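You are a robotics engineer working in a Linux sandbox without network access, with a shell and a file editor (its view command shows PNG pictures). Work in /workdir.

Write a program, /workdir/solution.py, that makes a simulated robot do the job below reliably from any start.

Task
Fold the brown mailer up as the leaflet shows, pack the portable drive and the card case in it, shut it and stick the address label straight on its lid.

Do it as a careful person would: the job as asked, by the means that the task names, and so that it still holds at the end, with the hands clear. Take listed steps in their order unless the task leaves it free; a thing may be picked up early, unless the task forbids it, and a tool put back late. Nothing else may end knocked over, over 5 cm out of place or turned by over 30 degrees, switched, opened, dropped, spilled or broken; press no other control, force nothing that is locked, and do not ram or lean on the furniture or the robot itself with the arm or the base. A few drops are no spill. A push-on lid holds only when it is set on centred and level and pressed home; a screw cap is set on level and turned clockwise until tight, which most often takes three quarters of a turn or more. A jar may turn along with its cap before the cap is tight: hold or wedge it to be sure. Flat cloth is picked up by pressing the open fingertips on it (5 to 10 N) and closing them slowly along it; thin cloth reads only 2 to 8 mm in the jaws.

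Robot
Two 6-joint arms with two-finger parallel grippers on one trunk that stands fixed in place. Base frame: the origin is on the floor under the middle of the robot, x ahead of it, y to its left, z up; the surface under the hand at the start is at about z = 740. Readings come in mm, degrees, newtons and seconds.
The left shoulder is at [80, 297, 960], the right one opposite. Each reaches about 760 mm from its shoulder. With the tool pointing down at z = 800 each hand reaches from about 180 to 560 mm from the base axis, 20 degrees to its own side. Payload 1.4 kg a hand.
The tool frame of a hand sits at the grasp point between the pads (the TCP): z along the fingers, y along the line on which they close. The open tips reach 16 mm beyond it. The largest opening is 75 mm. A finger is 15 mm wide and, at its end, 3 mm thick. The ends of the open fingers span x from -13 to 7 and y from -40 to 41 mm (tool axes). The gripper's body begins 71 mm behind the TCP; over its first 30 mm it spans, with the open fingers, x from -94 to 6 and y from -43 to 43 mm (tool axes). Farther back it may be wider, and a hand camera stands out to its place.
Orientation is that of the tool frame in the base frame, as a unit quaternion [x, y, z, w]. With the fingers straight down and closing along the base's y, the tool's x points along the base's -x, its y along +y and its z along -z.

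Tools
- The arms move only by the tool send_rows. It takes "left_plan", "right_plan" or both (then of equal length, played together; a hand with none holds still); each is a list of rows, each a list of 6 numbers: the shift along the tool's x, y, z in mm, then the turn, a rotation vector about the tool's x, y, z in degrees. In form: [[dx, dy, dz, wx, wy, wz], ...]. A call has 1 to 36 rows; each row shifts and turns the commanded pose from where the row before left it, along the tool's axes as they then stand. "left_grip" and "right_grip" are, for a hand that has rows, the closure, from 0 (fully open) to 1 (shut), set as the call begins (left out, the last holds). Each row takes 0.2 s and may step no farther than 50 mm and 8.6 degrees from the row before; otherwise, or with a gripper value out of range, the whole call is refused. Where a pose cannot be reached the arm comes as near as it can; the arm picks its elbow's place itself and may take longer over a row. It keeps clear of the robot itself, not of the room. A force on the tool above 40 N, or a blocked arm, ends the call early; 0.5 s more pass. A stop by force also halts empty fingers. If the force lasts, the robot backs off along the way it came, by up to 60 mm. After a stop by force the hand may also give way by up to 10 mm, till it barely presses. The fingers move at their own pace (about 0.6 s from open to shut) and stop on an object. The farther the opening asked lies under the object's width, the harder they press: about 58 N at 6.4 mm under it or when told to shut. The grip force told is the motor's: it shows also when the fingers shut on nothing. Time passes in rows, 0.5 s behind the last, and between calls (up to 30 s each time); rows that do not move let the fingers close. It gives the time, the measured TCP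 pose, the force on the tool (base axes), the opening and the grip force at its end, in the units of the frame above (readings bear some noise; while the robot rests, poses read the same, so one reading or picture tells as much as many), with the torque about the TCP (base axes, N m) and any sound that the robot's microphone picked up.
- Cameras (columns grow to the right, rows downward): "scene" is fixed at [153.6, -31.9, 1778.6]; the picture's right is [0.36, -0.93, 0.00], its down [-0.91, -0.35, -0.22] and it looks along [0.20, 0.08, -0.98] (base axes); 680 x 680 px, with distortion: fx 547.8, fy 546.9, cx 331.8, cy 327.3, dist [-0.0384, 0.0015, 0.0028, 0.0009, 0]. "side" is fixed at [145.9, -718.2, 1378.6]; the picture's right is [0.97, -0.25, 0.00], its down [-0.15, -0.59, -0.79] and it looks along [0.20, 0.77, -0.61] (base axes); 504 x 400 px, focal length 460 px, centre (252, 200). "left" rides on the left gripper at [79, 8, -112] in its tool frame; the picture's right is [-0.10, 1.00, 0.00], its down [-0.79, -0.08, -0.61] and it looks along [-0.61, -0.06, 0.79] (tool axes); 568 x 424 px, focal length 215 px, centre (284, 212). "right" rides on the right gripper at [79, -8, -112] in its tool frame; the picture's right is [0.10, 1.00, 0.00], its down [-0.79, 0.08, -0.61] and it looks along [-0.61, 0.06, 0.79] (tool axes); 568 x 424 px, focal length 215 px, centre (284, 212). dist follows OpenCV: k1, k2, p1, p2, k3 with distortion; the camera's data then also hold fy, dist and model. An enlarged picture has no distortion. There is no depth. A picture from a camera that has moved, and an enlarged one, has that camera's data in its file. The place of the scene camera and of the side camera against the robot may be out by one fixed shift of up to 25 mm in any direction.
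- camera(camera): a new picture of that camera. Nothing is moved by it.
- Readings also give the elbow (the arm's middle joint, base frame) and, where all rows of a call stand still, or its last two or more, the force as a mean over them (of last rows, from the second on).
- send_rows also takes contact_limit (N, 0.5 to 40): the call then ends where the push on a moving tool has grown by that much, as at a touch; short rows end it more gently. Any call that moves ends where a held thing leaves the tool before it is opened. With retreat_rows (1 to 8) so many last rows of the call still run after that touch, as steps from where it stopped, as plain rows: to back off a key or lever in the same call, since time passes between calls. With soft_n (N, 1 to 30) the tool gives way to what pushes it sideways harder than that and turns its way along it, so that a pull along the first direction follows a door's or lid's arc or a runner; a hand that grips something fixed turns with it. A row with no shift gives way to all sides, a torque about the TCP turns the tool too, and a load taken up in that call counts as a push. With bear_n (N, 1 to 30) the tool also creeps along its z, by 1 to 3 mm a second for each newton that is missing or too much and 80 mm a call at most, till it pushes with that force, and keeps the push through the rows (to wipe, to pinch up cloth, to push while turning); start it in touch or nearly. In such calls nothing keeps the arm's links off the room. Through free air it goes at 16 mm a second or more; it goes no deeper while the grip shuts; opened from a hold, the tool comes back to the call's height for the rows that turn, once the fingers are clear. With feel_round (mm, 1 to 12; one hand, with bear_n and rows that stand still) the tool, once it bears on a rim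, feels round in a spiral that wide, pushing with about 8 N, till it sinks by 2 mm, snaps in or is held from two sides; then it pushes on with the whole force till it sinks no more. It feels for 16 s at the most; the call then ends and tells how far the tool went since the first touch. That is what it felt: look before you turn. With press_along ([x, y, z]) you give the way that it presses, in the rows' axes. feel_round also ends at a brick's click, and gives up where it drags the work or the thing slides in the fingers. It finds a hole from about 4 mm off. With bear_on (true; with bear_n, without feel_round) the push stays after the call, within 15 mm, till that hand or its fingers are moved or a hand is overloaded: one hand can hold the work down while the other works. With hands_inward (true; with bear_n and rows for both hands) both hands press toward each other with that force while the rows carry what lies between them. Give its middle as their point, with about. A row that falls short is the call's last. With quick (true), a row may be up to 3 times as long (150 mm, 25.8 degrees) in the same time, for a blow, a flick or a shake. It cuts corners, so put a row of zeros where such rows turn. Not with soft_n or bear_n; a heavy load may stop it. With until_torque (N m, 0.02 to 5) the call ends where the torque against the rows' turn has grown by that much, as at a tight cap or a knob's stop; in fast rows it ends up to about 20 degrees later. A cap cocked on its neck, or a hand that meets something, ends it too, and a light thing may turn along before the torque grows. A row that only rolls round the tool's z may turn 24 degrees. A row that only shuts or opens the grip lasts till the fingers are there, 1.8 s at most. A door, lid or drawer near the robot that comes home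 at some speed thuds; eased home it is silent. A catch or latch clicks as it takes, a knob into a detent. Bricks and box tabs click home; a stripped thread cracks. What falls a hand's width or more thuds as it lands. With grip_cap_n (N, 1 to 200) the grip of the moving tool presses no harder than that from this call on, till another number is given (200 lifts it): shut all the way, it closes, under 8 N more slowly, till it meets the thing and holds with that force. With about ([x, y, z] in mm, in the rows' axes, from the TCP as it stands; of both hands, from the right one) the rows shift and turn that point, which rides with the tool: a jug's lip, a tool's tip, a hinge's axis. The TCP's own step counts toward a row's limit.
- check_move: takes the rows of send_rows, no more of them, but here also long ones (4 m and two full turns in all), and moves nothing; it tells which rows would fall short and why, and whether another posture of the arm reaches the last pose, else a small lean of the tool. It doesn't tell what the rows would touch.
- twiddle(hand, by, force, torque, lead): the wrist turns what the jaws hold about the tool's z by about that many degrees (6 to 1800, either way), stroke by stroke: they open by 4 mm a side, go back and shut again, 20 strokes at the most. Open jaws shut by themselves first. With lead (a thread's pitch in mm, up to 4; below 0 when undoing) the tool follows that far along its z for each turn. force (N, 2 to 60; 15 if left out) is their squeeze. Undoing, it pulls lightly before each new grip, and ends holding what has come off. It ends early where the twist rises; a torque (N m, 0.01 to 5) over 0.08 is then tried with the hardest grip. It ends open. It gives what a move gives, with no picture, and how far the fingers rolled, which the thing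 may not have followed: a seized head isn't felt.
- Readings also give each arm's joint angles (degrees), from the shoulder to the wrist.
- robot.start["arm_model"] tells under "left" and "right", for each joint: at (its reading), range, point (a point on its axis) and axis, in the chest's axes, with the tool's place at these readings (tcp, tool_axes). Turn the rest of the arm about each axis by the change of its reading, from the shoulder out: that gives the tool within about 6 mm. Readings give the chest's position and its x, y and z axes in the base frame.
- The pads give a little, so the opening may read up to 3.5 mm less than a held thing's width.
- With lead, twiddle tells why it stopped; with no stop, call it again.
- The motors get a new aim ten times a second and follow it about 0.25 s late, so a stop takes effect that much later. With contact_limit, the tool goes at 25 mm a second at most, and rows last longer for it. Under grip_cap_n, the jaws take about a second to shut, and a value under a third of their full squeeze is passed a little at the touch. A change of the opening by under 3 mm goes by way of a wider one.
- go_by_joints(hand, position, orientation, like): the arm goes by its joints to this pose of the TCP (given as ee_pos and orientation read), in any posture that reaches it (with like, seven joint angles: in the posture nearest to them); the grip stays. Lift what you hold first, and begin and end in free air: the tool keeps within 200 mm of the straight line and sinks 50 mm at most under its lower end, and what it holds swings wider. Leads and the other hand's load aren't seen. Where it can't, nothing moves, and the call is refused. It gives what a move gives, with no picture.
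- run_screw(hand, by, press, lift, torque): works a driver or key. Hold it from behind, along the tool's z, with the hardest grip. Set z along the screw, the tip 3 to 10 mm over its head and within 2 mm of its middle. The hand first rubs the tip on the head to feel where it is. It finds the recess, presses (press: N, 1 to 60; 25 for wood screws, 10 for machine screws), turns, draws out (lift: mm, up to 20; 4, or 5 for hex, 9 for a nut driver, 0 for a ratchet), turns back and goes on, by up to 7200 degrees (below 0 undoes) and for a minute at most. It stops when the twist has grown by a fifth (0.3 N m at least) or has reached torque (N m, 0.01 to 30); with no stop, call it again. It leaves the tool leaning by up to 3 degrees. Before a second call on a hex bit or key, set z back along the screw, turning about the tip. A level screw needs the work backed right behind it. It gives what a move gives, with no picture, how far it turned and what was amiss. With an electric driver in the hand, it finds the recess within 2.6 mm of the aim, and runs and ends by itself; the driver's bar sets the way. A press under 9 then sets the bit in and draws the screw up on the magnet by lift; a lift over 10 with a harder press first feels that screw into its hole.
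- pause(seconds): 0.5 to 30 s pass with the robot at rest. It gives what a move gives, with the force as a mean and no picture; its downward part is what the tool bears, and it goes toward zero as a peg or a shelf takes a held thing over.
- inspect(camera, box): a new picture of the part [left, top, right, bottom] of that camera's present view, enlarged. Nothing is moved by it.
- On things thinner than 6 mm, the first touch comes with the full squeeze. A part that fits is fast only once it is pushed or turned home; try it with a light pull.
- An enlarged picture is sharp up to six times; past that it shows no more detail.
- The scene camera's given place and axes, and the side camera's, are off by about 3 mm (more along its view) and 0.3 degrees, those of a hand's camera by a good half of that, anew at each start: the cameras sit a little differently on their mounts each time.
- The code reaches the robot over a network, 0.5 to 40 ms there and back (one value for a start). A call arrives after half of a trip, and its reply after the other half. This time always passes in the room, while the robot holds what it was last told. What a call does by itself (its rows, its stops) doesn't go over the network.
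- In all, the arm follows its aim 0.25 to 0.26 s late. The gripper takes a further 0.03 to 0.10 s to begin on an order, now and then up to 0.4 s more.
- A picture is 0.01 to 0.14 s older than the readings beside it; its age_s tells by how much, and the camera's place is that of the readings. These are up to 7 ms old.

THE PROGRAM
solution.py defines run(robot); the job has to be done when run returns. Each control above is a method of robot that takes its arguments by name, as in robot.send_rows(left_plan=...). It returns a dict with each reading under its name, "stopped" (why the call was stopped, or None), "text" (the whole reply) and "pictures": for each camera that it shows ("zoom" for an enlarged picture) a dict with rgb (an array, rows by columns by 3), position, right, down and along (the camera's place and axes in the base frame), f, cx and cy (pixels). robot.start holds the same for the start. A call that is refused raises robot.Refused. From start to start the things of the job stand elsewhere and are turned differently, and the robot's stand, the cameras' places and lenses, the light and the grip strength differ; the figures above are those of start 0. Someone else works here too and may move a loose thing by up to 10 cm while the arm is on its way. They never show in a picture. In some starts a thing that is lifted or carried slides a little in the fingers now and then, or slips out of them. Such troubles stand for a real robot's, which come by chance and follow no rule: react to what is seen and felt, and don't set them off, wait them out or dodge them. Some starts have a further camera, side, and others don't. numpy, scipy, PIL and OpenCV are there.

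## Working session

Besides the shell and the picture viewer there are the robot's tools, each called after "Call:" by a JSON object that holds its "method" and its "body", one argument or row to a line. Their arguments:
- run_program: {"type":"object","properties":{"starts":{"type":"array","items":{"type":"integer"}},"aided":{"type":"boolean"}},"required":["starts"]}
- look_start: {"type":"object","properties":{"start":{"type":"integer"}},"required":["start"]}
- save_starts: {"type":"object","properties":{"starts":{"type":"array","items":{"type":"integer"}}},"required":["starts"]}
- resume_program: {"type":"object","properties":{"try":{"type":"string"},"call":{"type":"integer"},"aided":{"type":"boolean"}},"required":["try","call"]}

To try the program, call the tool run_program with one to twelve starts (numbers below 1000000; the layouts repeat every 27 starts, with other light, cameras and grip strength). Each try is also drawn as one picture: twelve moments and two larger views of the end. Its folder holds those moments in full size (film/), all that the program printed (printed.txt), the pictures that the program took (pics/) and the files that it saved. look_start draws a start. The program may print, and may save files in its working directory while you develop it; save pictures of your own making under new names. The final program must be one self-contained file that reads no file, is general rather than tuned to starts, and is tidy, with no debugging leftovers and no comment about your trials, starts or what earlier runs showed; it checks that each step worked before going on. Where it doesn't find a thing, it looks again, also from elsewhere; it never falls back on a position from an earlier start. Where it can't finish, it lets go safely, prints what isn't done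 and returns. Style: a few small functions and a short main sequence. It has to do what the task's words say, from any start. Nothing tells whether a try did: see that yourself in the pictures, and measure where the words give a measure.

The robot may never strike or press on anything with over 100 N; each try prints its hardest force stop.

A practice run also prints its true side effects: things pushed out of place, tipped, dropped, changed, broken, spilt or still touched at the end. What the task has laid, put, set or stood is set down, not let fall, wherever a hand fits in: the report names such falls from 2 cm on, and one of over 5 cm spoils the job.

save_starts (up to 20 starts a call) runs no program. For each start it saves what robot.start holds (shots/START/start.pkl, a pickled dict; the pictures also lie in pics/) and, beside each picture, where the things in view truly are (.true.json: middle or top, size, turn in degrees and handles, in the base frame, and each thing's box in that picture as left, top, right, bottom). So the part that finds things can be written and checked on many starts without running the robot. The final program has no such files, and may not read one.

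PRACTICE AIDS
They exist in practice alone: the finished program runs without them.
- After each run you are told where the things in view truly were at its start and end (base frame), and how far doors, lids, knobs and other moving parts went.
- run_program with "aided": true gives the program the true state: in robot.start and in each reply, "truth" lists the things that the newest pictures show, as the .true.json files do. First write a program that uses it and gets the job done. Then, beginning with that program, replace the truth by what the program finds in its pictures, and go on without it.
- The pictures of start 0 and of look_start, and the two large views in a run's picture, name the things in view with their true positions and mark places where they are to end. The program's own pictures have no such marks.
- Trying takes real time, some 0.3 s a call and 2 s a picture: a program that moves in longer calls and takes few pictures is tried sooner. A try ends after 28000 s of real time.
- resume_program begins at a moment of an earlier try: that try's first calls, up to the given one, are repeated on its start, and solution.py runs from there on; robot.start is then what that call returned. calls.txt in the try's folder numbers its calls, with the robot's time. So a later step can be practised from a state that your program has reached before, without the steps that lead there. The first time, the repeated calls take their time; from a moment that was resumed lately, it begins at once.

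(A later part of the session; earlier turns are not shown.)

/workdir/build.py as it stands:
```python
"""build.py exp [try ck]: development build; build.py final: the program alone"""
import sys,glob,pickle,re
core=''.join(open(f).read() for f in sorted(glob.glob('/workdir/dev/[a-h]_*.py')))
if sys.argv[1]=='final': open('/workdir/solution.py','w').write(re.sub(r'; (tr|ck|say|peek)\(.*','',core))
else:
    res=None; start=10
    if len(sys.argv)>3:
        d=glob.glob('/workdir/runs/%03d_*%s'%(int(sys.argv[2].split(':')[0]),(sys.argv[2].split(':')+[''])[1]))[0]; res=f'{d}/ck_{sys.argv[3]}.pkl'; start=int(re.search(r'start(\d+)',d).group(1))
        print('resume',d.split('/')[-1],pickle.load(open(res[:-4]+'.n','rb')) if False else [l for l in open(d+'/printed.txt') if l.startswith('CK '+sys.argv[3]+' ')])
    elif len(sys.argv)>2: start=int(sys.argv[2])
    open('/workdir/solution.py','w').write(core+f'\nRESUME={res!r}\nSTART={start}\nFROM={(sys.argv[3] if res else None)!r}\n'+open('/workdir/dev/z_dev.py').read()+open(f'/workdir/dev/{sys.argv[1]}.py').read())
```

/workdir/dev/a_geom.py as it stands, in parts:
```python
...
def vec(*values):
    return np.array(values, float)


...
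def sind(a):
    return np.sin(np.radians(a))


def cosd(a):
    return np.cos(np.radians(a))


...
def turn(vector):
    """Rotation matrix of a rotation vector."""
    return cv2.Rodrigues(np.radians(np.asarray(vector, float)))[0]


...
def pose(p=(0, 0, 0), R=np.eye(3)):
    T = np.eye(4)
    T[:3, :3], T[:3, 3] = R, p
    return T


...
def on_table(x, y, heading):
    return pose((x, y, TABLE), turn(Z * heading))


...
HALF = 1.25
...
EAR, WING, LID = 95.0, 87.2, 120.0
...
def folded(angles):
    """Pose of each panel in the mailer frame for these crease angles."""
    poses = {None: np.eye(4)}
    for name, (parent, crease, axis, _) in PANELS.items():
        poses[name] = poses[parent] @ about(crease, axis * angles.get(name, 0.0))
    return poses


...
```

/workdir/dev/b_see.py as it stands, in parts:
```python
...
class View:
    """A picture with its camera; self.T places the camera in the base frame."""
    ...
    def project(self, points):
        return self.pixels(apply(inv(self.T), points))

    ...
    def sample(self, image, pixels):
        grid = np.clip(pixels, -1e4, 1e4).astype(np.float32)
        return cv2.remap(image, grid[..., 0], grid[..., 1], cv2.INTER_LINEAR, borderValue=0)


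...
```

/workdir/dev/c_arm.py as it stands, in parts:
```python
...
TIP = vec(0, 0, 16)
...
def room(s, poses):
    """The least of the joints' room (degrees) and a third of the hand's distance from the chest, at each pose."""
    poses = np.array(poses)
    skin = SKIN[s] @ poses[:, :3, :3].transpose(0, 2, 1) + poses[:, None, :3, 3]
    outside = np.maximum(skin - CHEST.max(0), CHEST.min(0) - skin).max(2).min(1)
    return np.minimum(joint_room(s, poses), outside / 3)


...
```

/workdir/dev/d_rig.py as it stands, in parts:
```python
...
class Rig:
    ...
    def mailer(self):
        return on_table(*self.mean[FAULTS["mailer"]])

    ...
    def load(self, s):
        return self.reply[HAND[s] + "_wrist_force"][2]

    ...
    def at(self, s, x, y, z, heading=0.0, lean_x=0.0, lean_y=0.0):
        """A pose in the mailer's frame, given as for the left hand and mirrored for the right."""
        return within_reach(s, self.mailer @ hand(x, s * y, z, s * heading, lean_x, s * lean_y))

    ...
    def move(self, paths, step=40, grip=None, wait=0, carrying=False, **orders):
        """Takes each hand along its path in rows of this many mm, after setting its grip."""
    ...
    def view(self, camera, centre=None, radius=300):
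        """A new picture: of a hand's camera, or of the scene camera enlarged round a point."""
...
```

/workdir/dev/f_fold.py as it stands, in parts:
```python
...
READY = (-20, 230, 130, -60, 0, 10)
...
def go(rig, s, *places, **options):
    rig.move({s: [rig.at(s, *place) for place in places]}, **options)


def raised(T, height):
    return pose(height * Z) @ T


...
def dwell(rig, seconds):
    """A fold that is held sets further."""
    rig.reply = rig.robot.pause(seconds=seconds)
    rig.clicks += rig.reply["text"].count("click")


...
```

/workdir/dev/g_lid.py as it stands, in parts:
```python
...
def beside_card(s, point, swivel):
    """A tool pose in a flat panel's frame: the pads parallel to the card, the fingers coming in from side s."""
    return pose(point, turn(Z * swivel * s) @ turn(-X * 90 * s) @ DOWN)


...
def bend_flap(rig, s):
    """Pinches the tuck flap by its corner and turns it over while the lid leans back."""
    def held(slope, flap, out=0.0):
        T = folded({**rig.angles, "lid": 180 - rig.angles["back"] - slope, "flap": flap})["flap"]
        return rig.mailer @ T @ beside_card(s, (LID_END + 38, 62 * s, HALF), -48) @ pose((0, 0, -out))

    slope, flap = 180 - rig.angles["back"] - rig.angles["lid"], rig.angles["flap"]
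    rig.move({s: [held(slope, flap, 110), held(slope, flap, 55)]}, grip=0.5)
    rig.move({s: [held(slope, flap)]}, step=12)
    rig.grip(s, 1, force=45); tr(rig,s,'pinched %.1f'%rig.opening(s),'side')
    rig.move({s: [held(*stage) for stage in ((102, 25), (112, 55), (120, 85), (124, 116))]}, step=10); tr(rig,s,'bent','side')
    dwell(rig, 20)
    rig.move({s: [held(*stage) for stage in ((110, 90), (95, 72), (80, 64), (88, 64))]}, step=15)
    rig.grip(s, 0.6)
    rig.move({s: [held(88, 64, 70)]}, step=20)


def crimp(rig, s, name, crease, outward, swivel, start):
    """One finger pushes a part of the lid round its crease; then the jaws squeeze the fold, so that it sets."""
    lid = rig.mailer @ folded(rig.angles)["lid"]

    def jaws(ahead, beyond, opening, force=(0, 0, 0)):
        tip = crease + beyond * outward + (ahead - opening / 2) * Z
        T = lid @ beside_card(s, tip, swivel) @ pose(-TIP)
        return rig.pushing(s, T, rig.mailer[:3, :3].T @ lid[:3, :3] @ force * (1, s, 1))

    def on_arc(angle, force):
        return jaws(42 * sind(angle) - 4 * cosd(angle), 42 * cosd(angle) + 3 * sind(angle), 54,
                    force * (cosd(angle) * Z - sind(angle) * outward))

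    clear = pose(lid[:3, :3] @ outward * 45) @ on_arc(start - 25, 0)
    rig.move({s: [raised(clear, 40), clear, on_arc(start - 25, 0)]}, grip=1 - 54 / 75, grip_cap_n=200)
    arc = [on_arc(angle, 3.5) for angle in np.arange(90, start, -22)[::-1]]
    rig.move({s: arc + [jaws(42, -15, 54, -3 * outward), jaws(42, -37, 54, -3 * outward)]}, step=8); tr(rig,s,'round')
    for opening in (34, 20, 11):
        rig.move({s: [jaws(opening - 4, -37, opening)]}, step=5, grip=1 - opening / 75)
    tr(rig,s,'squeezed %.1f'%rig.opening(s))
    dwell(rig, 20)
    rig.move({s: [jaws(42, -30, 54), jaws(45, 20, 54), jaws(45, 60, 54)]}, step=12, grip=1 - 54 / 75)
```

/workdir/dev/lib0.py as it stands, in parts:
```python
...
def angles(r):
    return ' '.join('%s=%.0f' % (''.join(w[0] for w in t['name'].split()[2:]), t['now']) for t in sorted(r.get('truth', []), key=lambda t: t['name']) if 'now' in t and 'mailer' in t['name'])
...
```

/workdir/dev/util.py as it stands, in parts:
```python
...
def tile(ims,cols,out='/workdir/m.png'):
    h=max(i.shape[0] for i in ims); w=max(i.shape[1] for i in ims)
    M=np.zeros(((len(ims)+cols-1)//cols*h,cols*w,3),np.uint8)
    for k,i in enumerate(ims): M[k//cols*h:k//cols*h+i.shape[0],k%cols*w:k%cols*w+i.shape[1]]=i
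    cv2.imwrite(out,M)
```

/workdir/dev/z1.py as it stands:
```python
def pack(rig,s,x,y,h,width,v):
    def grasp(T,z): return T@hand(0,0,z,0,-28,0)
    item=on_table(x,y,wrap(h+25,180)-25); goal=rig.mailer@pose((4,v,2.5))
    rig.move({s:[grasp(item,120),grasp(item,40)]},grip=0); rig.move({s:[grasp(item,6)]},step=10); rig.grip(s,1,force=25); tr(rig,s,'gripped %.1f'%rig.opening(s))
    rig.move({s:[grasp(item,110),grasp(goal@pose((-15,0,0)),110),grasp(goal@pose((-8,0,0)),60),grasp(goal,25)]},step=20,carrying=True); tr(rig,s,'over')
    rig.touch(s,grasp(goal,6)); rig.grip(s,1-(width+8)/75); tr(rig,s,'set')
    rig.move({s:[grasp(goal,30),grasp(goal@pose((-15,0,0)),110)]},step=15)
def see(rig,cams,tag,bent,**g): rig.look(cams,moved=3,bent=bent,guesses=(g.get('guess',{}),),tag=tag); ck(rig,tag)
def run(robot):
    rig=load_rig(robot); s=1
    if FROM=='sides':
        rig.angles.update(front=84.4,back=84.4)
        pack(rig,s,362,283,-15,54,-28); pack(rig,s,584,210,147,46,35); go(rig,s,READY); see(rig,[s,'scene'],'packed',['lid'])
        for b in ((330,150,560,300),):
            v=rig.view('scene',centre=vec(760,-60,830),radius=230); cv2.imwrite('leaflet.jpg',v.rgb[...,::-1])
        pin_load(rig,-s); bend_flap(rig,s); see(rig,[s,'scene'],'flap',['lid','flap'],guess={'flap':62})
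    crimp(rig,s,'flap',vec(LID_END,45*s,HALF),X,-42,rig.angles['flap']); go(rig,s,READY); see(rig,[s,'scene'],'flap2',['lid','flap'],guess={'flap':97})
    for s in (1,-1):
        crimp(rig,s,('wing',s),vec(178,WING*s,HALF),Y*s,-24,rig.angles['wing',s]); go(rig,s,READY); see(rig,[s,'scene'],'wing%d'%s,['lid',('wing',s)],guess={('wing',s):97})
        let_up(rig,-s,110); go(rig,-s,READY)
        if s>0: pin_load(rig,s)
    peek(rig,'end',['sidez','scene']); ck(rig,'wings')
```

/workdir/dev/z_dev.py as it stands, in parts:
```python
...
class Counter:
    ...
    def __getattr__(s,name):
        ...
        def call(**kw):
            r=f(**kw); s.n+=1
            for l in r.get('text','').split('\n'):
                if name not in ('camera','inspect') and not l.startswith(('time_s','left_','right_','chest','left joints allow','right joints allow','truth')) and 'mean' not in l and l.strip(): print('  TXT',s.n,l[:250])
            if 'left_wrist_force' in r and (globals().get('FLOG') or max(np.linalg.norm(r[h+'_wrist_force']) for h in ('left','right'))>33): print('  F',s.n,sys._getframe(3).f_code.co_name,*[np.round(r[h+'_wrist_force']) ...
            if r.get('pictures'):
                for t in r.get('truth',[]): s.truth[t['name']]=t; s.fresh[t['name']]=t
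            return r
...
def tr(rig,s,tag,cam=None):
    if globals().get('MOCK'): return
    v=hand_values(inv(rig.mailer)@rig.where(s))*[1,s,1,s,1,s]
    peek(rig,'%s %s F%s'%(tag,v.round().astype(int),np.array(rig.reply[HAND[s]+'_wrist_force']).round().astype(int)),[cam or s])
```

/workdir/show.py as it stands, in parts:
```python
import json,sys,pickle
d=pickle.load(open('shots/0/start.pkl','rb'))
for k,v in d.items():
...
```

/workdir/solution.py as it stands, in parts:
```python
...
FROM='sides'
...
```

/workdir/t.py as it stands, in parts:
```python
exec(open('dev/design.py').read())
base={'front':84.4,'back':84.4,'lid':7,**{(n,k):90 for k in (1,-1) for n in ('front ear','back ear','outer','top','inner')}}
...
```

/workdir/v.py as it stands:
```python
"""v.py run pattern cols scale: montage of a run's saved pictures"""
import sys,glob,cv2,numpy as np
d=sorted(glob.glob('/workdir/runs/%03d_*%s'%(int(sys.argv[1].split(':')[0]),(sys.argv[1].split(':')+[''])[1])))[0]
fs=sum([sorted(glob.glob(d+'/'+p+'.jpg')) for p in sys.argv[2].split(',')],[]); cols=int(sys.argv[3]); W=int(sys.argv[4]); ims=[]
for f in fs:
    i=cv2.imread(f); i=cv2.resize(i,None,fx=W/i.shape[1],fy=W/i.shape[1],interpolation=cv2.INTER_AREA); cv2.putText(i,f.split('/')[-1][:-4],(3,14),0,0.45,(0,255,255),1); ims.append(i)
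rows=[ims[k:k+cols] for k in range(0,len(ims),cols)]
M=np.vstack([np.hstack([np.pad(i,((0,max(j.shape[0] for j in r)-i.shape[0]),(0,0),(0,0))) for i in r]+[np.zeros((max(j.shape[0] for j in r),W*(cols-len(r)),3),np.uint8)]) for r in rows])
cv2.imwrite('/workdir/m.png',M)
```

```bash
cd /workdir; cat > t2.py <<'E'
exec(open('dev/design.py').read())
from scipy.optimize import least_squares
v=View(pickle.load(open('shots/0/start.pkl','rb'))['pictures']['scene'])
px=np.array([(324,75.5),(585,162.5),(511,273),(315.5,205.5)])
def cs(p):
    x,y,w,h,lean=p; up=vec(sind(lean),0,cosd(lean))*h; return np.array([vec(x,y+w/2,742)+up,vec(x,y-w/2,742)+up,vec(x,y-w/2,742),vec(x,y+w/2,742)])
r=least_squares(lambda p:(v.project(cs(p))-px).ravel(),[650,0,440,330,20]); print(r.x,r.fun)
W,Hh,L=r.x[2:]
def rect(v,x,y,sc=0.5,box=(0,1,0,1)):
    a=np.linspace(box[0],box[1],int(W*sc*(box[1]-box[0]))); b=np.linspace(box[2],box[3],int(Hh*sc*(box[3]-box[2]))); C=cs((x,y,W,Hh,L))
    P=C[0]+a[None,:,None]*(C[1]-C[0])+b[:,None,None]*(C[3]-C[0]); return v.sample(v.rgb,v.project(P))
def score(v,x,y):
    im=rect(v,x,y,0.12,(-.03,1.03,-.03,1.03)).astype(float).mean(2); return cv2.matchTemplate(im.astype(np.float32),T,cv2.TM_CCOEFF_NORMED)[0,0]
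T=rect(v,*r.x[:2],0.12,(-.03,1.03,-.03,1.03)).astype(np.float32).mean(2)
ims=[]; out={}
for k in range(27):
    v=View(pickle.load(open(f'shots/{k}/start.pkl','rb'))['pictures']['scene'])
    b=max((score(v,x,y),x,y) for x in range(570,840,10) for y in range(-220,140,10)); b=max((score(v,b[1]+x,b[2]+y),b[1]+x,b[2]+y) for x in range(-8,9,2) for y in range(-8,9,2)); out[k]=b; print(k,np.round(b,2))
    im=rect(v,b[1],b[2],1.1,(.5,1,.65,1))[...,::-1].copy(); im=cv2.convertScaleAbs(im,alpha=200/np.percentile(im,80)); cv2.putText(im,str(k),(200,20),0,0.6,(0,0,255),2); ims.append(im)
tile(ims,6); pickle.dump(out,open('leaf.pkl','wb'))
E
python3 t2.py | tr '\n' ' '
```

```text
[600.3 -28.4 416.8 312.7  14.4] [ 2.1 -0.1  1.4  1.4 -2.8  0.4 -1.9 -2.2] 0 [  1. 600. -28.] 1 [  0.8 690.  -58. ] 2 [  0.8 730.   -8. ] 3 [   0.9  712.  -146. ] 4 [  0.7 660.  -76. ] 5 [   0.7  628.  -152. ] 6 [  0.8 602.  -86. ] 7 [  0.9 580.  -90. ] 8 [  0.9 734.  -78. ] 9 [  0.9 722.    2. ] 10 [  0.9 714.  -54. ] 11 [  0.8 694.  -92. ] 12 [   0.5  734.  -126. ] 13 [   0.9  666.  -140. ] 14 [   0.9  776.  -138. ] 15 [  0.8 664.  -48. ] 16 [  0.9 686.  -28. ] 17 [   0.8  656.  -132. ] 18 [  0.7 614.  -96. ] 19 [  0.9 662.  -84. ] 20 [  0.9 786.  -16. ] 21 [  0.7 728.  -96. ] 22 [   0.9  616.  -130. ] 23 [   0.9  672.  -146. ] 24 [   0.3  582.  -188. ] 25 [   0.5  624.  -144. ] 26 [   0.9  620.  -124. ] 
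```

View /workdir/m.png

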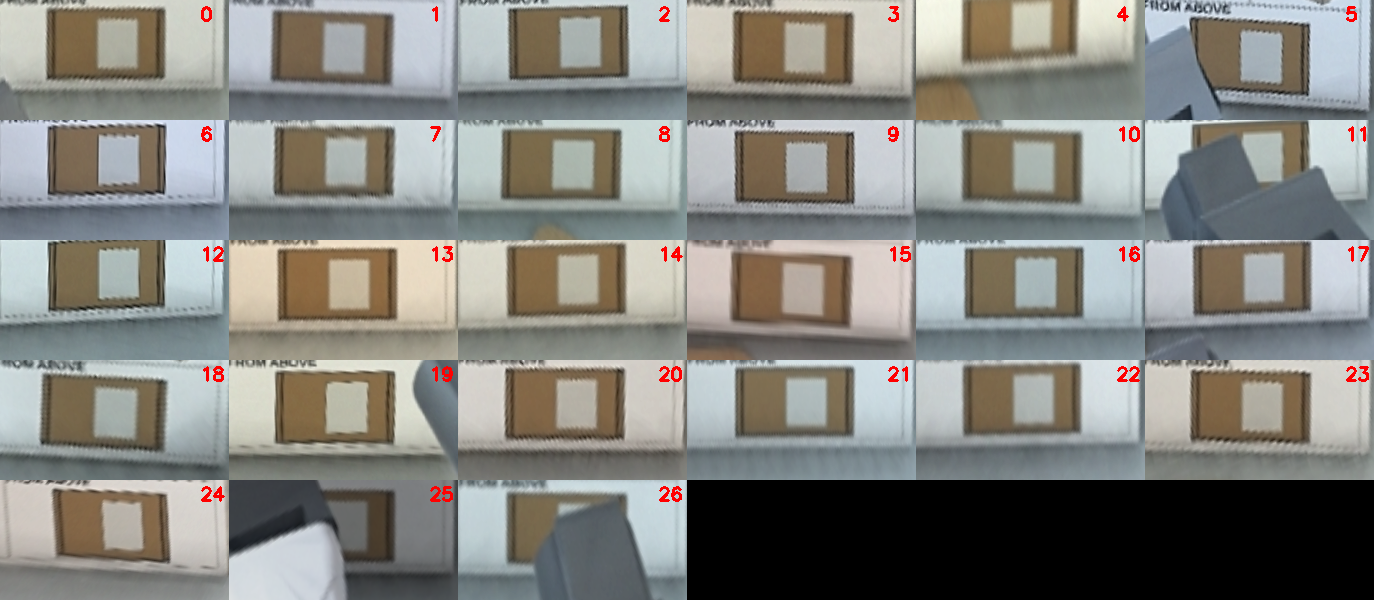

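```bash
cd /workdir
python3 - <<'E'
s=open('/workdir/dev/z1.py').read()
s=s.replace("rig.move({s:[grasp(item,120),grasp(item,40)]},grip=0)","via=grasp(rig.mailer@pose((-40,230,0)),120); rig.move({s:[via,grasp(item,120),grasp(item,40)]},grip=0)")
s=s.replace("[grasp(item,110),grasp(goal@","[grasp(item,110),via,grasp(goal@")
s=s.replace("""        for b in ((330,150,560,300),):
            v=rig.view('scene',centre=vec(760,-60,830),radius=230); cv2.imwrite('leaflet.jpg',v.rgb[...,::-1])
""","")
open('/workdir/dev/z1.py','w').write(s)
s=open('/workdir/dev/g_lid.py').read()
s=s.replace("[held(slope, flap, 110), held(slope, flap, 55)]","[rig.at(s, 40, 190, 235, -90, 0, 35), held(slope, flap, 50)]")
open('/workdir/dev/g_lid.py','w').write(s)
E
python3 build.py z1 67 sides; python3 dev/mock.py
```

```text
resume 067_start10 ['CK sides 312\n']
CK packed 327
  TXT 335 click
CK flap 338
  TXT 344 click
CK flap2 346
  TXT 352 click
CK wing1 354
  TXT 366 click
CK wing-1 368
CK wings 371
mock ok: 198 s, 55 calls
```

Call:
{"method": "resume_program", "body": {
  "try": "067_start10",
  "call": 312,
  "aided": true
}}

```text
start 10: the program crashed; ended at 659 s after 56 calls; force stops 0; side effects: rp drive is still touched; picture: runs/069_start10/film.png
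truly, at the start (base frame, mm): brown mailer middle [397.0, -44.0, 741.0], turned -90.0 degrees; portable drive middle [362.0, 283.0, 749.0], turned -15.0 degrees; brown mailer inside top [401.0, -44.0, 743.0], turned -90.0 degrees; card case middle [584.0, 210.0, 748.0], turned 147.0 degrees; address label middle [527.0, -394.0, 815.0], turned -88.0 degrees; brown mailer right front ear middle [304.0, -166.0, 741.0], turned to -0.0 degrees (shut 90.0, open 0.0); brown mailer front wall middle [304.0, -44.0, 741.0], turned to 0.0 degrees (shut 90.0, open 0.0); brown mailer right outer wall middle [396.0, -174.0, 741.0], turned to 0.0 degrees (shut 90.0, open 0.0); brown mailer right wall top middle [396.0, -209.0, 741.0], turned to 0.0 degrees (shut 90.0, open 0.0); brown mailer right inner wall middle [395.0, -243.0, 741.0], turned to 0.0 degrees (shut 90.0, open 0.0); brown mailer right back ear middle [488.0, -167.0, 741.0], turned to 0.0 degrees (shut 90.0, open 0.0); brown mailer back wall middle [490.0, -45.0, 741.0], turned to -0.0 degrees (shut 90.0, open 0.0); brown mailer left front ear middle [306.0, 79.0, 741.0], turned to -0.0 degrees (shut 90.0, open 0.0); brown mailer left outer wall middle [397.0, 86.0, 741.0], turned to 0.0 degrees (shut 90.0, open 0.0); brown mailer left wall top middle [397.0, 121.0, 741.0], turned to 0.0 degrees (shut 90.0, open 0.0); brown mailer right lid wing middle [581.0, -156.0, 741.0], turned to 0.0 degrees (shut 90.0, open 0.0)
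truly, at the end (base frame, mm): brown mailer middle [412.0, -62.0, 741.0], turned -94.0 degrees; portable drive middle [413.0, -91.0, 752.0], turned -4.0 degrees; brown mailer inside top [416.0, -62.0, 743.0], turned -94.0 degrees; card case middle [416.0, -28.0, 751.0], turned 176.0 degrees; address label middle [527.0, -394.0, 815.0], turned -88.0 degrees; brown mailer front wall middle [348.0, -57.0, 773.0], turned to 84.6 degrees (shut 90.0, open 0.0); brown mailer right inner wall middle [406.0, -153.0, 773.0], turned to 88.8 degrees (shut 90.0, open 0.0); brown mailer right front ear middle [369.0, -154.0, 774.0], turned to 89.5 degrees (shut 90.0, open 0.0); brown mailer right outer wall middle [406.0, -160.0, 773.0], turned to 89.5 degrees (shut 90.0, open 0.0); brown mailer right wall top middle [406.0, -157.0, 804.0], turned to 90.6 degrees (shut 90.0, open 0.0); brown mailer right back ear middle [443.0, -159.0, 774.0], turned to 89.5 degrees (shut 90.0, open 0.0); brown mailer back wall middle [476.0, -66.0, 773.0], turned to 84.5 degrees (shut 90.0, open 0.0); brown mailer left lid wing middle [490.0, 44.0, 865.0], turned to 2.8 degrees (shut 90.0, open 0.0); brown mailer tuck flap middle [462.0, -65.0, 936.0], turned to 67.2 degrees (shut 90.0, open 0.0); brown mailer left inner wall middle [418.0, 30.0, 774.0], turned to 90.9 degrees (shut 90.0, open 0.0); brown mailer left front ear middle [382.0, 36.0, 774.0], turned to 89.5 degrees (shut 90.0, open 0.0)
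truly, parts that move: brown mailer right front ear turns from 90 (shut) to 0 (open) degrees: -0 at the start, -0 to 89.5 on the way, 89.5 at the end; brown mailer front wall turns from 90 (shut) to 0 (open) degrees: 0 at the start, 0 to 84.7 on the way, 84.6 at the end; brown mailer right outer wall turns from 90 (shut) to 0 (open) degrees: 0 at the start, 0 to 89.5 on the way, 89.5 at the end; brown mailer right wall top turns from 90 (shut) to 0 (open) degrees: 0 at the start, 0 to 90.7 on the way, 90.6 at the end; brown mailer right inner wall turns from 90 (shut) to 0 (open) degrees: 0 at the start, 0 to 88.8 on the way, 88.8 at the end; brown mailer right back ear turns from 90 (shut) to 0 (open) degrees: 0 at the start, 0 to 89.5 on the way, 89.5 at the end; brown mailer back wall turns from 90 (shut) to 0 (open) degrees: -0 at the start, -0 to 84.7 on the way, 84.5 at the end; brown mailer left front ear turns from 90 (shut) to 0 (open) degrees: -0 at the start, -0 to 89.5 on the way, 89.5 at the end
316 gripped 53.7 [-69 338   5 -11 -28   6] F[-1  0  0]  box 410 -60 -4 err -2 0 0 
318 over [  4 -28  28   0 -28   0] F[-1  1  0]  box 410 -60 -4 err -2 0 0 
328 set [  6 -30   5   0 -28   0] F[-1  2  3]  box 410 -60 -4 err -2 0 0 
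333 gripped 45.1 [159 279   6 -29 -25  14] F[ 1 -1  2]  box 410 -60 -4 err -2 0 0 
335 over [  6  36  28   0 -28   0] F[-1  1  0]  box 410 -60 -4 err -2 0 0 
343 set [  7  34   6   0 -28   0] F[0 0 2]  box 410 -60 -4 err -2 0 0 
347 packed q0.79 box 410 -60 -4 err -2 -0 0 front=85/? back=85/? lid=8/? feL=90 beL=90 oL=90 tL=88 iL=91 feR=90 beR=89/? oR=90 tR=91 iR=89
CK packed 347
360 pinched 1.9 [ 62  50 209 -91  -2  42] F[-2  1 -1]  box 410 -60 -4 err -2 -0 0 
362 bent [ 109   48  167 -127  -61   58] F[-1  4  0]  box 410 -60 -4 err -4 1 1 lid=-29 flap=116
368 flap q0.42 box 410 -60 -4 err -2 2 0 front=85 back=84 lid=-29/? flap=116/67 feL=90 beL=89/? oL=90/? tL=88/? iL=91 feR=90 beR=90 oR=90 tR=91 iR=89
CK flap 368
Traceback (most recent call last):
  File "solution.py", line 927, in run
    crimp(rig,s,'flap',vec(LID_END,45*s,HALF),X,-42,rig.angles['flap']); go(rig,s,READY); see(rig,[s,'scene'],'flap2',['lid','flap'],guess={'flap':97})
    ~~~~~^^^^^^^^^^^^^^^^^^^^^^^^^^^^^^^^^^^^^^^^^^^^^^^^^^^^^^^^^^^^^^
  File "solution.py", line 818, in crimp
    rig.move({s: [raised(clear, 40), clear, on_arc(start - 25, 0)]}, grip=1 - 54 / 75, grip_cap_n=200)
    ~~~~~~~~^^^^^^^^^^^^^^^^^^^^^^^^^^^^^^^^^^^^^^^^^^^^^^^^^^^^^^^^^^^^^^^^^^^^^^^^^^^^^^^^^^^^^^^^^^
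  File "solution.py", line 488, in move
    raise Stuck(f"a pose lies beyond the {HAND[s]} arm's reach")
<run_path>.Stuck: a pose lies beyond the left arm's reach
```

```bash
cd /workdir; python3 - <<'E'
s=open('/workdir/dev/z1.py').read()
s=s.replace("    crimp(rig,s,'flap'","    if FROM=='flap': see(rig,[s,'scene'],'flap1',['lid','flap'],guess={'flap':65,'lid':0})\n    crimp(rig,s,'flap'")
s=s.replace("guess={'flap':97}","guess={'flap':97,'lid':0}").replace("guess={('wing',s):97}","guess={('wing',s):97,'lid':0}")
open('/workdir/dev/z1.py','w').write(s)
E
python3 build.py z1 69 flap; python3 dev/mock.py
```

```text
resume 069_start10 ['CK flap 368\n']
CK flap1 368Traceback (most recent call last):
  File "/workdir/dev/mock.py", line 41, in <module>
    m=Mock(); G['run'](m); print('mock ok: %.0f s, %d calls'%(m.t,m.n))
              ~~~~~~~~^^^
  File "solution.py", line 928, in run
    crimp(rig,s,'flap',vec(LID_END,45*s,HALF),X,-42,rig.angles['flap']); go(rig,s,READY); see(rig,[s,'scene'],'flap2',['lid','flap'],guess={'flap':97,'lid':0})
    ~~~~~^^^^^^^^^^^^^^^^^^^^^^^^^^^^^^^^^^^^^^^^^^^^^^^^^^^^^^^^^^^^^^
  File "solution.py", line 818, in crimp
    rig.move({s: [raised(clear, 40), clear, on_arc(start - 25, 0)]}, grip=1 - 54 / 75, grip_cap_n=200)
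    ~~~~~~~~^^^^^^^^^^^^^^^^^^^^^^^^^^^^^^^^^^^^^^^^^^^^^^^^^^^^^^^^^^^^^^^^^^^^^^^^^^^^^^^^^^^^^^^^^^
  File "solution.py", line 488, in move
    raise Stuck(f"a pose lies beyond the {HAND[s]} arm's reach")
Stuck: a pose lies beyond the left arm's reach
```

Call:
{"method": "resume_program", "body": {
  "try": "069_start10",
  "call": 368,
  "aided": true
}}

```text
start 10: the program crashed; ended at 659 s after 2 calls; force stops 0; side effects: rp drive is still touched; picture: runs/070_start10/film.png
truly, at the start (base frame, mm): brown mailer middle [397.0, -44.0, 741.0], turned -90.0 degrees; portable drive middle [362.0, 283.0, 749.0], turned -15.0 degrees; brown mailer inside top [401.0, -44.0, 743.0], turned -90.0 degrees; card case middle [584.0, 210.0, 748.0], turned 147.0 degrees; address label middle [527.0, -394.0, 815.0], turned -88.0 degrees; brown mailer right front ear middle [304.0, -166.0, 741.0], turned to -0.0 degrees (shut 90.0, open 0.0); brown mailer front wall middle [304.0, -44.0, 741.0], turned to 0.0 degrees (shut 90.0, open 0.0); brown mailer right outer wall middle [396.0, -174.0, 741.0], turned to 0.0 degrees (shut 90.0, open 0.0); brown mailer right wall top middle [396.0, -209.0, 741.0], turned to 0.0 degrees (shut 90.0, open 0.0); brown mailer right inner wall middle [395.0, -243.0, 741.0], turned to 0.0 degrees (shut 90.0, open 0.0); brown mailer right back ear middle [488.0, -167.0, 741.0], turned to 0.0 degrees (shut 90.0, open 0.0); brown mailer back wall middle [490.0, -45.0, 741.0], turned to -0.0 degrees (shut 90.0, open 0.0); brown mailer left front ear middle [306.0, 79.0, 741.0], turned to -0.0 degrees (shut 90.0, open 0.0); brown mailer left outer wall middle [397.0, 86.0, 741.0], turned to 0.0 degrees (shut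 90.0, open 0.0); brown mailer left wall top middle [397.0, 121.0, 741.0], turned to 0.0 degrees (shut 90.0, open 0.0); brown mailer right lid wing middle [581.0, -156.0, 741.0], turned to 0.0 degrees (shut 90.0, open 0.0)
truly, at the end (base frame, mm): brown mailer middle [412.0, -62.0, 741.0], turned -94.0 degrees; portable drive middle [413.0, -91.0, 752.0], turned -4.0 degrees; brown mailer inside top [416.0, -62.0, 743.0], turned -94.0 degrees; card case middle [416.0, -28.0, 751.0], turned 176.0 degrees; address label middle [527.0, -394.0, 815.0], turned -88.0 degrees; brown mailer front wall middle [348.0, -57.0, 773.0], turned to 84.6 degrees (shut 90.0, open 0.0); brown mailer right inner wall middle [406.0, -153.0, 773.0], turned to 88.8 degrees (shut 90.0, open 0.0); brown mailer right front ear middle [369.0, -154.0, 774.0], turned to 89.5 degrees (shut 90.0, open 0.0); brown mailer right outer wall middle [406.0, -160.0, 773.0], turned to 89.5 degrees (shut 90.0, open 0.0); brown mailer right wall top middle [406.0, -157.0, 804.0], turned to 90.6 degrees (shut 90.0, open 0.0); brown mailer right back ear middle [443.0, -159.0, 774.0], turned to 89.5 degrees (shut 90.0, open 0.0); brown mailer back wall middle [476.0, -66.0, 773.0], turned to 84.5 degrees (shut 90.0, open 0.0); brown mailer left lid wing middle [490.0, 44.0, 865.0], turned to 2.8 degrees (shut 90.0, open 0.0); brown mailer tuck flap middle [462.0, -65.0, 936.0], turned to 67.2 degrees (shut 90.0, open 0.0); brown mailer left inner wall middle [418.0, 30.0, 774.0], turned to 90.9 degrees (shut 90.0, open 0.0); brown mailer left front ear middle [382.0, 36.0, 774.0], turned to 89.5 degrees (shut 90.0, open 0.0)
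truly, parts that move: brown mailer right front ear turns from 90 (shut) to 0 (open) degrees: -0 at the start, -0 to 89.5 on the way, 89.5 at the end; brown mailer front wall turns from 90 (shut) to 0 (open) degrees: 0 at the start, 0 to 84.7 on the way, 84.6 at the end; brown mailer right outer wall turns from 90 (shut) to 0 (open) degrees: 0 at the start, 0 to 89.5 on the way, 89.5 at the end; brown mailer right wall top turns from 90 (shut) to 0 (open) degrees: 0 at the start, 0 to 90.7 on the way, 90.6 at the end; brown mailer right inner wall turns from 90 (shut) to 0 (open) degrees: 0 at the start, 0 to 88.8 on the way, 88.8 at the end; brown mailer right back ear turns from 90 (shut) to 0 (open) degrees: 0 at the start, 0 to 89.5 on the way, 89.5 at the end; brown mailer back wall turns from 90 (shut) to 0 (open) degrees: -0 at the start, -0 to 84.7 on the way, 84.5 at the end; brown mailer left front ear turns from 90 (shut) to 0 (open) degrees: -0 at the start, -0 to 89.5 on the way, 89.5 at the end
370 flap1 q0.76 box 410 -61 -4 err -2 1 0 front=85 back=84 flap=64/67 feL=90 beL=89/? oL=90/? tL=88/? iL=91 feR=90 beR=90 oR=90 tR=91 iR=89
CK flap1 370
Traceback (most recent call last):
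  File "solution.py", line 928, in run
    crimp(rig,s,'flap',vec(LID_END,45*s,HALF),X,-42,rig.angles['flap']); go(rig,s,READY); see(rig,[s,'scene'],'flap2',['lid','flap'],guess={'flap':97,'lid':0})
    ~~~~~^^^^^^^^^^^^^^^^^^^^^^^^^^^^^^^^^^^^^^^^^^^^^^^^^^^^^^^^^^^^^^
  File "solution.py", line 818, in crimp
    rig.move({s: [raised(clear, 40), clear, on_arc(start - 25, 0)]}, grip=1 - 54 / 75, grip_cap_n=200)
    ~~~~~~~~^^^^^^^^^^^^^^^^^^^^^^^^^^^^^^^^^^^^^^^^^^^^^^^^^^^^^^^^^^^^^^^^^^^^^^^^^^^^^^^^^^^^^^^^^^
  File "solution.py", line 488, in move
    raise Stuck(f"a pose lies beyond the {HAND[s]} arm's reach")
<run_path>.Stuck: a pose lies beyond the left arm's reach
```

```bash
cd /workdir; python3 - <<'E'
s=open('/workdir/dev/g_lid.py').read()
s=s.replace("""    clear = pose(lid[:3, :3] @ outward * 45) @ on_arc(start - 25, 0)
    rig.move({s: [raised(clear, 40), clear, on_arc(start - 25, 0)]}, grip=1 - 54 / 75, grip_cap_n=200)
""","""    first, back = on_arc(start - 25, 0), pose((0, 0, -1))
    rig.move({s: [first @ pose((30, 0, -90)), first @ pose((0, 0, -30)), first]}, grip=1 - 54 / 75, grip_cap_n=200)
""").replace("[jaws(42, -30, 54), jaws(45, 20, 54), jaws(45, 60, 54)]","[jaws(42, -30, 54), jaws(45, -30, 54) @ pose((0, 0, -120))]").replace("first, back = on_arc(start - 25, 0), pose((0, 0, -1))","first = on_arc(start - 25, 0)")
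open('/workdir/dev/g_lid.py','w').write(s)
E
python3 build.py z1 70 flap1; python3 dev/mock.py
```

```text
resume 070_start10 ['CK flap1 370\n']
  NEAR [('run', 928), ('crimp', 818)] {'rooml': 9}
  TXT 376 click
CK flap2 378
  NEAR [('run', 930), ('crimp', 818)] {'rooml': 12}
  TXT 384 click
CK wing1 386Traceback (most recent call last):
  File "/workdir/dev/mock.py", line 41, in <module>
    m=Mock(); G['run'](m); print('mock ok: %.0f s, %d calls'%(m.t,m.n))
              ~~~~~~~~^^^
  File "solution.py", line 930, in run
    crimp(rig,s,('wing',s),vec(178,WING*s,HALF),Y*s,-24,rig.angles['wing',s]); go(rig,s,READY); see(rig,[s,'scene'],'wing%d'%s,['lid',('wing',s)],guess={('wing',s):97,'lid':0})
    ~~~~~^^^^^^^^^^^^^^^^^^^^^^^^^^^^^^^^^^^^^^^^^^^^^^^^^^^^^^^^^^^^^^^^^^^^
  File "solution.py", line 818, in crimp
    rig.move({s: [first @ pose((30, 0, -90)), first @ pose((0, 0, -30)), first]}, grip=1 - 54 / 75, grip_cap_n=200)
    ~~~~~~~~^^^^^^^^^^^^^^^^^^^^^^^^^^^^^^^^^^^^^^^^^^^^^^^^^^^^^^^^^^^^^^^^^^^^^^^^^^^^^^^^^^^^^^^^^^^^^^^^^^^^^^^
  File "solution.py", line 488, in move
    raise Stuck(f"a pose lies beyond the {HAND[s]} arm's reach")
Stuck: a pose lies beyond the right arm's reach
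```

```bash
cd /workdir; cat > t2.py <<'E'
exec(open('t.py').read().split("if __name__")[0])
s=1
for x0,y0,h in ((410,-60,-4),(410,60,4),(400,0,0),(400,110,0),(400,-110,0)):
  B=on_table(x0,y0,h); lid=B@folded({**base,'lid':0})['lid']
  for flip in (0,1):
   print(x0,y0,flip,end=': ')
   for sw in (-15,-24,-35,-45):
    print(sw,[int(room(s,[lid@beside_card(s,vec(178,WING+b,HALF+a),sw)@pose(-TIP,turn(Z*180*flip))])[0]) for a,b in ((-50,120),(-50,40),(15,0),(0,-37))],end=' ')
   print()
E
python3 t2.py
```

```text
410 -60 0: -15 [-10, 13, 15, 17] -24 [2, 22, 23, 25] -35 [4, 22, 34, 35] -45 [2, 12, 36, 35] 
410 -60 1: -15 [-12, 12, -1, -14] -24 [3, 21, 7, -1] -35 [8, 21, 11, 4] -45 [8, 20, 12, 6] 
410 60 0: -15 [-25, 12, 12, 13] -24 [-7, 19, 21, 22] -35 [2, 21, 32, 33] -45 [7, 20, 37, 39] 
410 60 1: -15 [-23, 13, 13, 13] -24 [-6, 20, 22, 17] -35 [3, 23, 27, 18] -45 [8, 23, 24, 17] 
400 0 0: -15 [-11, 12, 13, 15] -24 [2, 21, 22, 24] -35 [9, 27, 33, 34] -45 [11, 23, 40, 41] 
400 0 1: -15 [-9, 13, 13, -3] -24 [3, 22, 18, 6] -35 [10, 28, 18, 10] -45 [13, 25, 17, 11] 
400 110 0: -15 [-45, -27, 0, 13] -24 [-34, -8, 13, 22] -35 [-25, 2, 22, 29] -45 [-11, 6, 24, 28] 
400 110 1: -15 [-39, -29, 8, 14] -24 [-30, -6, 18, 23] -35 [-23, 3, 24, 31] -45 [-18, 7, 26, 30] 
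400 -110 0: -15 [13, 17, 22, 25] -24 [22, 25, 29, 31] -35 [32, 35, 38, 39] -45 [26, 31, 47, 45] 
400 -110 1: -15 [12, -12, -28, -34] -24 [21, 0, -14, -20] -35 [22, 5, -5, -11] -45 [20, 7, -2, -6] 
```

```bash
cd /workdir; python3 - <<'E'
s=open('/workdir/dev/g_lid.py').read()
s=s.replace("[first @ pose((30, 0, -90)), first @ pose((0, 0, -30)), first]","[first @ pose((0, 0, -45)), first]").replace("jaws(42, -37, 54, -3 * outward)","jaws(42, -depth, 54, -3 * outward)").replace("jaws(opening - 4, -37, opening)","jaws(opening - 4, -depth, opening)").replace("(34, 20, 11)","(34, 20, 2.5 + 0.23 * depth)").replace("swivel, start):","swivel, start, depth):").replace("[jaws(42, -30, 54), jaws(45, -30, 54) @ pose((0, 0, -120))]","[jaws(42, -depth, 54), jaws(45, -depth, 54) @ pose((0, 0, -110))]")
open('/workdir/dev/g_lid.py','w').write(s)
s=open('/workdir/dev/z1.py').read()
s=s.replace("rig.angles['flap']);","rig.angles['flap'],37);").replace("-24,rig.angles['wing',s]);","-28,rig.angles['wing',s],24);").replace("vec(178,","vec(174,")
open('/workdir/dev/z1.py','w').write(s)
E
python3 build.py z1 70 flap1; python3 dev/mock.py
```

```text
resume 070_start10 ['CK flap1 370\n']
  TXT 376 click
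CK flap2 378
  TXT 384 click
CK wing1 386
  NEAR [('run', 930), ('crimp', 818)] {'roomr': 7}
  TXT 398 click
CK wing-1 400
CK wings 403
mock ok: 120 s, 30 calls
```

Call:
{"method": "resume_program", "body": {
  "try": "070_start10",
  "call": 370,
  "aided": true
}}

```text
start 10: the program crashed; ended at 693 s after 12 calls; force stops 0; side effects: rp box lid is still touched; rp box flap is still touched; rp box front is still touched; rp box right roll is still touched; rp box right inner is still touched; picture: runs/071_start10/film.png
truly, at the start (base frame, mm): brown mailer middle [397.0, -44.0, 741.0], turned -90.0 degrees; portable drive middle [362.0, 283.0, 749.0], turned -15.0 degrees; brown mailer inside top [401.0, -44.0, 743.0], turned -90.0 degrees; card case middle [584.0, 210.0, 748.0], turned 147.0 degrees; address label middle [527.0, -394.0, 815.0], turned -88.0 degrees; brown mailer right front ear middle [304.0, -166.0, 741.0], turned to -0.0 degrees (shut 90.0, open 0.0); brown mailer front wall middle [304.0, -44.0, 741.0], turned to 0.0 degrees (shut 90.0, open 0.0); brown mailer right outer wall middle [396.0, -174.0, 741.0], turned to 0.0 degrees (shut 90.0, open 0.0); brown mailer right wall top middle [396.0, -209.0, 741.0], turned to 0.0 degrees (shut 90.0, open 0.0); brown mailer right inner wall middle [395.0, -243.0, 741.0], turned to 0.0 degrees (shut 90.0, open 0.0); brown mailer right back ear middle [488.0, -167.0, 741.0], turned to 0.0 degrees (shut 90.0, open 0.0); brown mailer back wall middle [490.0, -45.0, 741.0], turned to -0.0 degrees (shut 90.0, open 0.0); brown mailer left front ear middle [306.0, 79.0, 741.0], turned to -0.0 degrees (shut 90.0, open 0.0); brown mailer left outer wall middle [397.0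, 86.0, 741.0], turned to 0.0 degrees (shut 90.0, open 0.0); brown mailer left wall top middle [397.0, 121.0, 741.0], turned to 0.0 degrees (shut 90.0, open 0.0); brown mailer right lid wing middle [581.0, -156.0, 741.0], turned to 0.0 degrees (shut 90.0, open 0.0)
truly, at the end (base frame, mm): brown mailer middle [381.0, 27.0, 742.0], turned -62.0 degrees; portable drive middle [394.0, -29.0, 752.0], turned 28.0 degrees; brown mailer inside top [385.0, 29.0, 744.0], turned -62.0 degrees; card case middle [343.0, 47.0, 752.0], turned -152.0 degrees; address label middle [527.0, -394.0, 815.0], turned -88.0 degrees; brown mailer right inner wall middle [423.0, -54.0, 774.0], turned to 89.2 degrees (shut 90.0, open 0.0); brown mailer right wall top middle [425.0, -58.0, 805.0], turned to 90.1 degrees (shut 90.0, open 0.0); brown mailer right outer wall middle [427.0, -60.0, 774.0], turned to 89.5 degrees (shut 90.0, open 0.0); brown mailer left lid wing middle [416.0, 170.0, 858.0], turned to 2.8 degrees (shut 90.0, open 0.0); brown mailer tuck flap middle [470.0, 74.0, 904.0], turned to 129.7 degrees (shut 90.0, open 0.0); brown mailer lid middle [468.0, 73.0, 857.0], turned to -26.0 degrees (shut 90.0, open 0.0); brown mailer right back ear middle [458.0, -40.0, 775.0], turned to 89.5 degrees (shut 90.0, open 0.0); brown mailer front wall middle [324.0, -3.0, 773.0], turned to 84.5 degrees (shut 90.0, open 0.0); brown mailer back wall middle [438.0, 57.0, 774.0], turned to 84.5 degrees (shut 90.0, open 0.0); brown mailer left back ear middle [369.0, 128.0, 775.0], turned to 89.5 degrees (shut 90.0, open 0.0); brown mailer left wall top middle [336.0, 111.0, 805.0], turned to 88.3 degrees (shut 90.0, open 0.0)
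truly, parts that move: brown mailer right front ear turns from 90 (shut) to 0 (open) degrees: -0 at the start, -0 to 89.5 on the way, 89.5 at the end; brown mailer front wall turns from 90 (shut) to 0 (open) degrees: 0 at the start, 0 to 84.6 on the way, 84.5 at the end; brown mailer right outer wall turns from 90 (shut) to 0 (open) degrees: 0 at the start, 0 to 89.5 on the way, 89.5 at the end; brown mailer right wall top turns from 90 (shut) to 0 (open) degrees: 0 at the start, 0 to 90.6 on the way, 90.1 at the end; brown mailer right inner wall turns from 90 (shut) to 0 (open) degrees: 0 at the start, 0 to 89.2 on the way, 89.2 at the end; brown mailer right back ear turns from 90 (shut) to 0 (open) degrees: 0 at the start, 0 to 89.5 on the way, 89.5 at the end; brown mailer back wall turns from 90 (shut) to 0 (open) degrees: -0 at the start, -0 to 84.5 on the way, 84.5 at the end; brown mailer left front ear turns from 90 (shut) to 0 (open) degrees: -0 at the start, -0 to 89.5 on the way, 89.5 at the end
373 round [ 55  47 146 -88   3  48] F[-1  0  2]  box 410 -61 -4 err -2 1 0 flap=115
377 squeezed 52.8 [ 65  47 144 -87   4  48] F[-5  4 -1]  box 410 -61 -4 err -2 1 0 lid=-8 flap=120
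382 flap2 q0.04 box 410 -61 -4 err 29 -88 -32 TILT1 front=84 back=84 lid=-8/-26 flap=120/130 feL=89/? beL=90 oL=90/? tL=88 iL=91/? feR=90/? beR=90 oR=90 tR=90 iR=89
CK flap2 382
Traceback (most recent call last):
  File "solution.py", line 930, in run
    crimp(rig,s,('wing',s),vec(174,WING*s,HALF),Y*s,-28,rig.angles['wing',s],24); go(rig,s,READY); see(rig,[s,'scene'],'wing%d'%s,['lid',('wing',s)],guess={('wing',s):97,'lid':0})
    ~~~~~^^^^^^^^^^^^^^^^^^^^^^^^^^^^^^^^^^^^^^^^^^^^^^^^^^^^^^^^^^^^^^^^^^^^^^^
  File "solution.py", line 818, in crimp
    rig.move({s: [first @ pose((0, 0, -45)), first]}, grip=1 - 54 / 75, grip_cap_n=200)
    ~~~~~~~~^^^^^^^^^^^^^^^^^^^^^^^^^^^^^^^^^^^^^^^^^^^^^^^^^^^^^^^^^^^^^^^^^^^^^^^^^^^
  File "solution.py", line 488, in move
    raise Stuck(f"a pose lies beyond the {HAND[s]} arm's reach")
<run_path>.Stuck: a pose lies beyond the left arm's reach
```

```bash
cd /workdir; python3 v.py 71 'r*' 2 640; cat runs/071_start10/calls.txt | tail -14 | cut -c1-200
```

```text
369 658.9 s camera
370 658.9 s inspect
371 661.8 s send_rows
372 664.8 s send_rows
373 664.8 s camera
374 666.2 s send_rows
375 667.1 s send_rows
376 667.8 s send_rows
377 667.8 s camera
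378 688.4 s pause
379 691.3 s send_rows
380 693.4 s send_rows
381 693.4 s camera
382 693.4 s inspect
```

View /workdir/m.png

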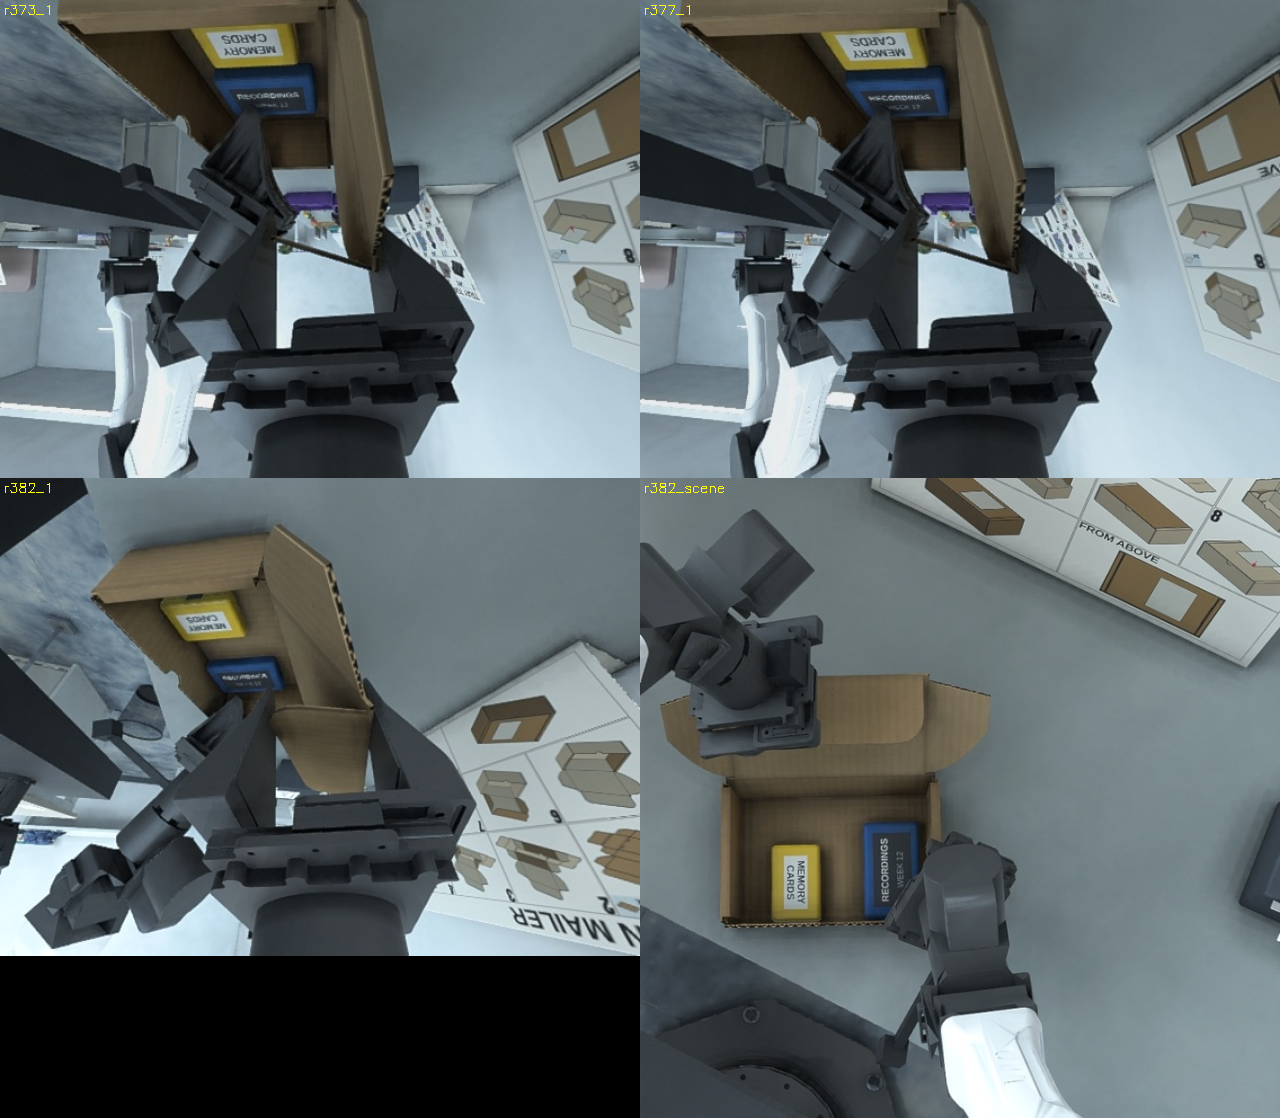

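```bash
cd /workdir; python3 - <<'E'
s=open('/workdir/dev/g_lid.py').read()
s=s[:s.index("    def on_arc")]+'''    def on_arc(angle, force):
        radius = np.interp(angle, (30, 90), (38, 32))
        return jaws(radius * sind(angle) - 4 * cosd(angle), radius * cosd(angle) + 3 * sind(angle), 42,
                    force * (cosd(angle) * Z - sind(angle) * outward))

    first = on_arc(start - 28, 0)
    rig.move({s: [first @ pose((0, 0, -45)), first]}, grip=1 - 42 / 75, grip_cap_n=200)
    arc = [on_arc(angle, 4) for angle in np.arange(90, start, -22)[::-1]]
    rig.move({s: arc + [jaws(34, -8, 42, -4 * outward), jaws(35, -20, 42, -4 * outward)]}, step=8); tr(rig,s,'round')
    for opening in (30, 19, 2.5 + 0.23 * depth):
        rig.move({s: [jaws(opening - 4, -depth, opening)]}, step=3, grip=1 - opening / 75)
    tr(rig,s,'squeezed %.1f'%rig.opening(s))
    dwell(rig, 20)
    rig.move({s: [jaws(35, -15, 42), jaws(35, 15, 42), jaws(35, 15, 42) @ pose((0, 0, -60))]}, step=8, grip=1 - 42 / 75)
'''
open('/workdir/dev/g_lid.py','w').write(s)
s=open('/workdir/dev/z1.py').read()
s=s.replace("rig.angles['flap'],37); go(rig,s,READY)","rig.angles['flap'],32); go(rig,s,(20,230,230,-80,0,30),READY)")
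open('/workdir/dev/z1.py','w').write(s)
E
python3 build.py z1 70 flap1; python3 dev/mock.py
```

```text
resume 070_start10 ['CK flap1 370\n']
  TXT 376 click
CK flap2 378
  TXT 384 click
CK wing1 386
  NEAR [('run', 931), ('crimp', 819)] {'roomr': 13}
  TXT 398 click
CK wing-1 400
CK wings 403
mock ok: 121 s, 30 calls
```

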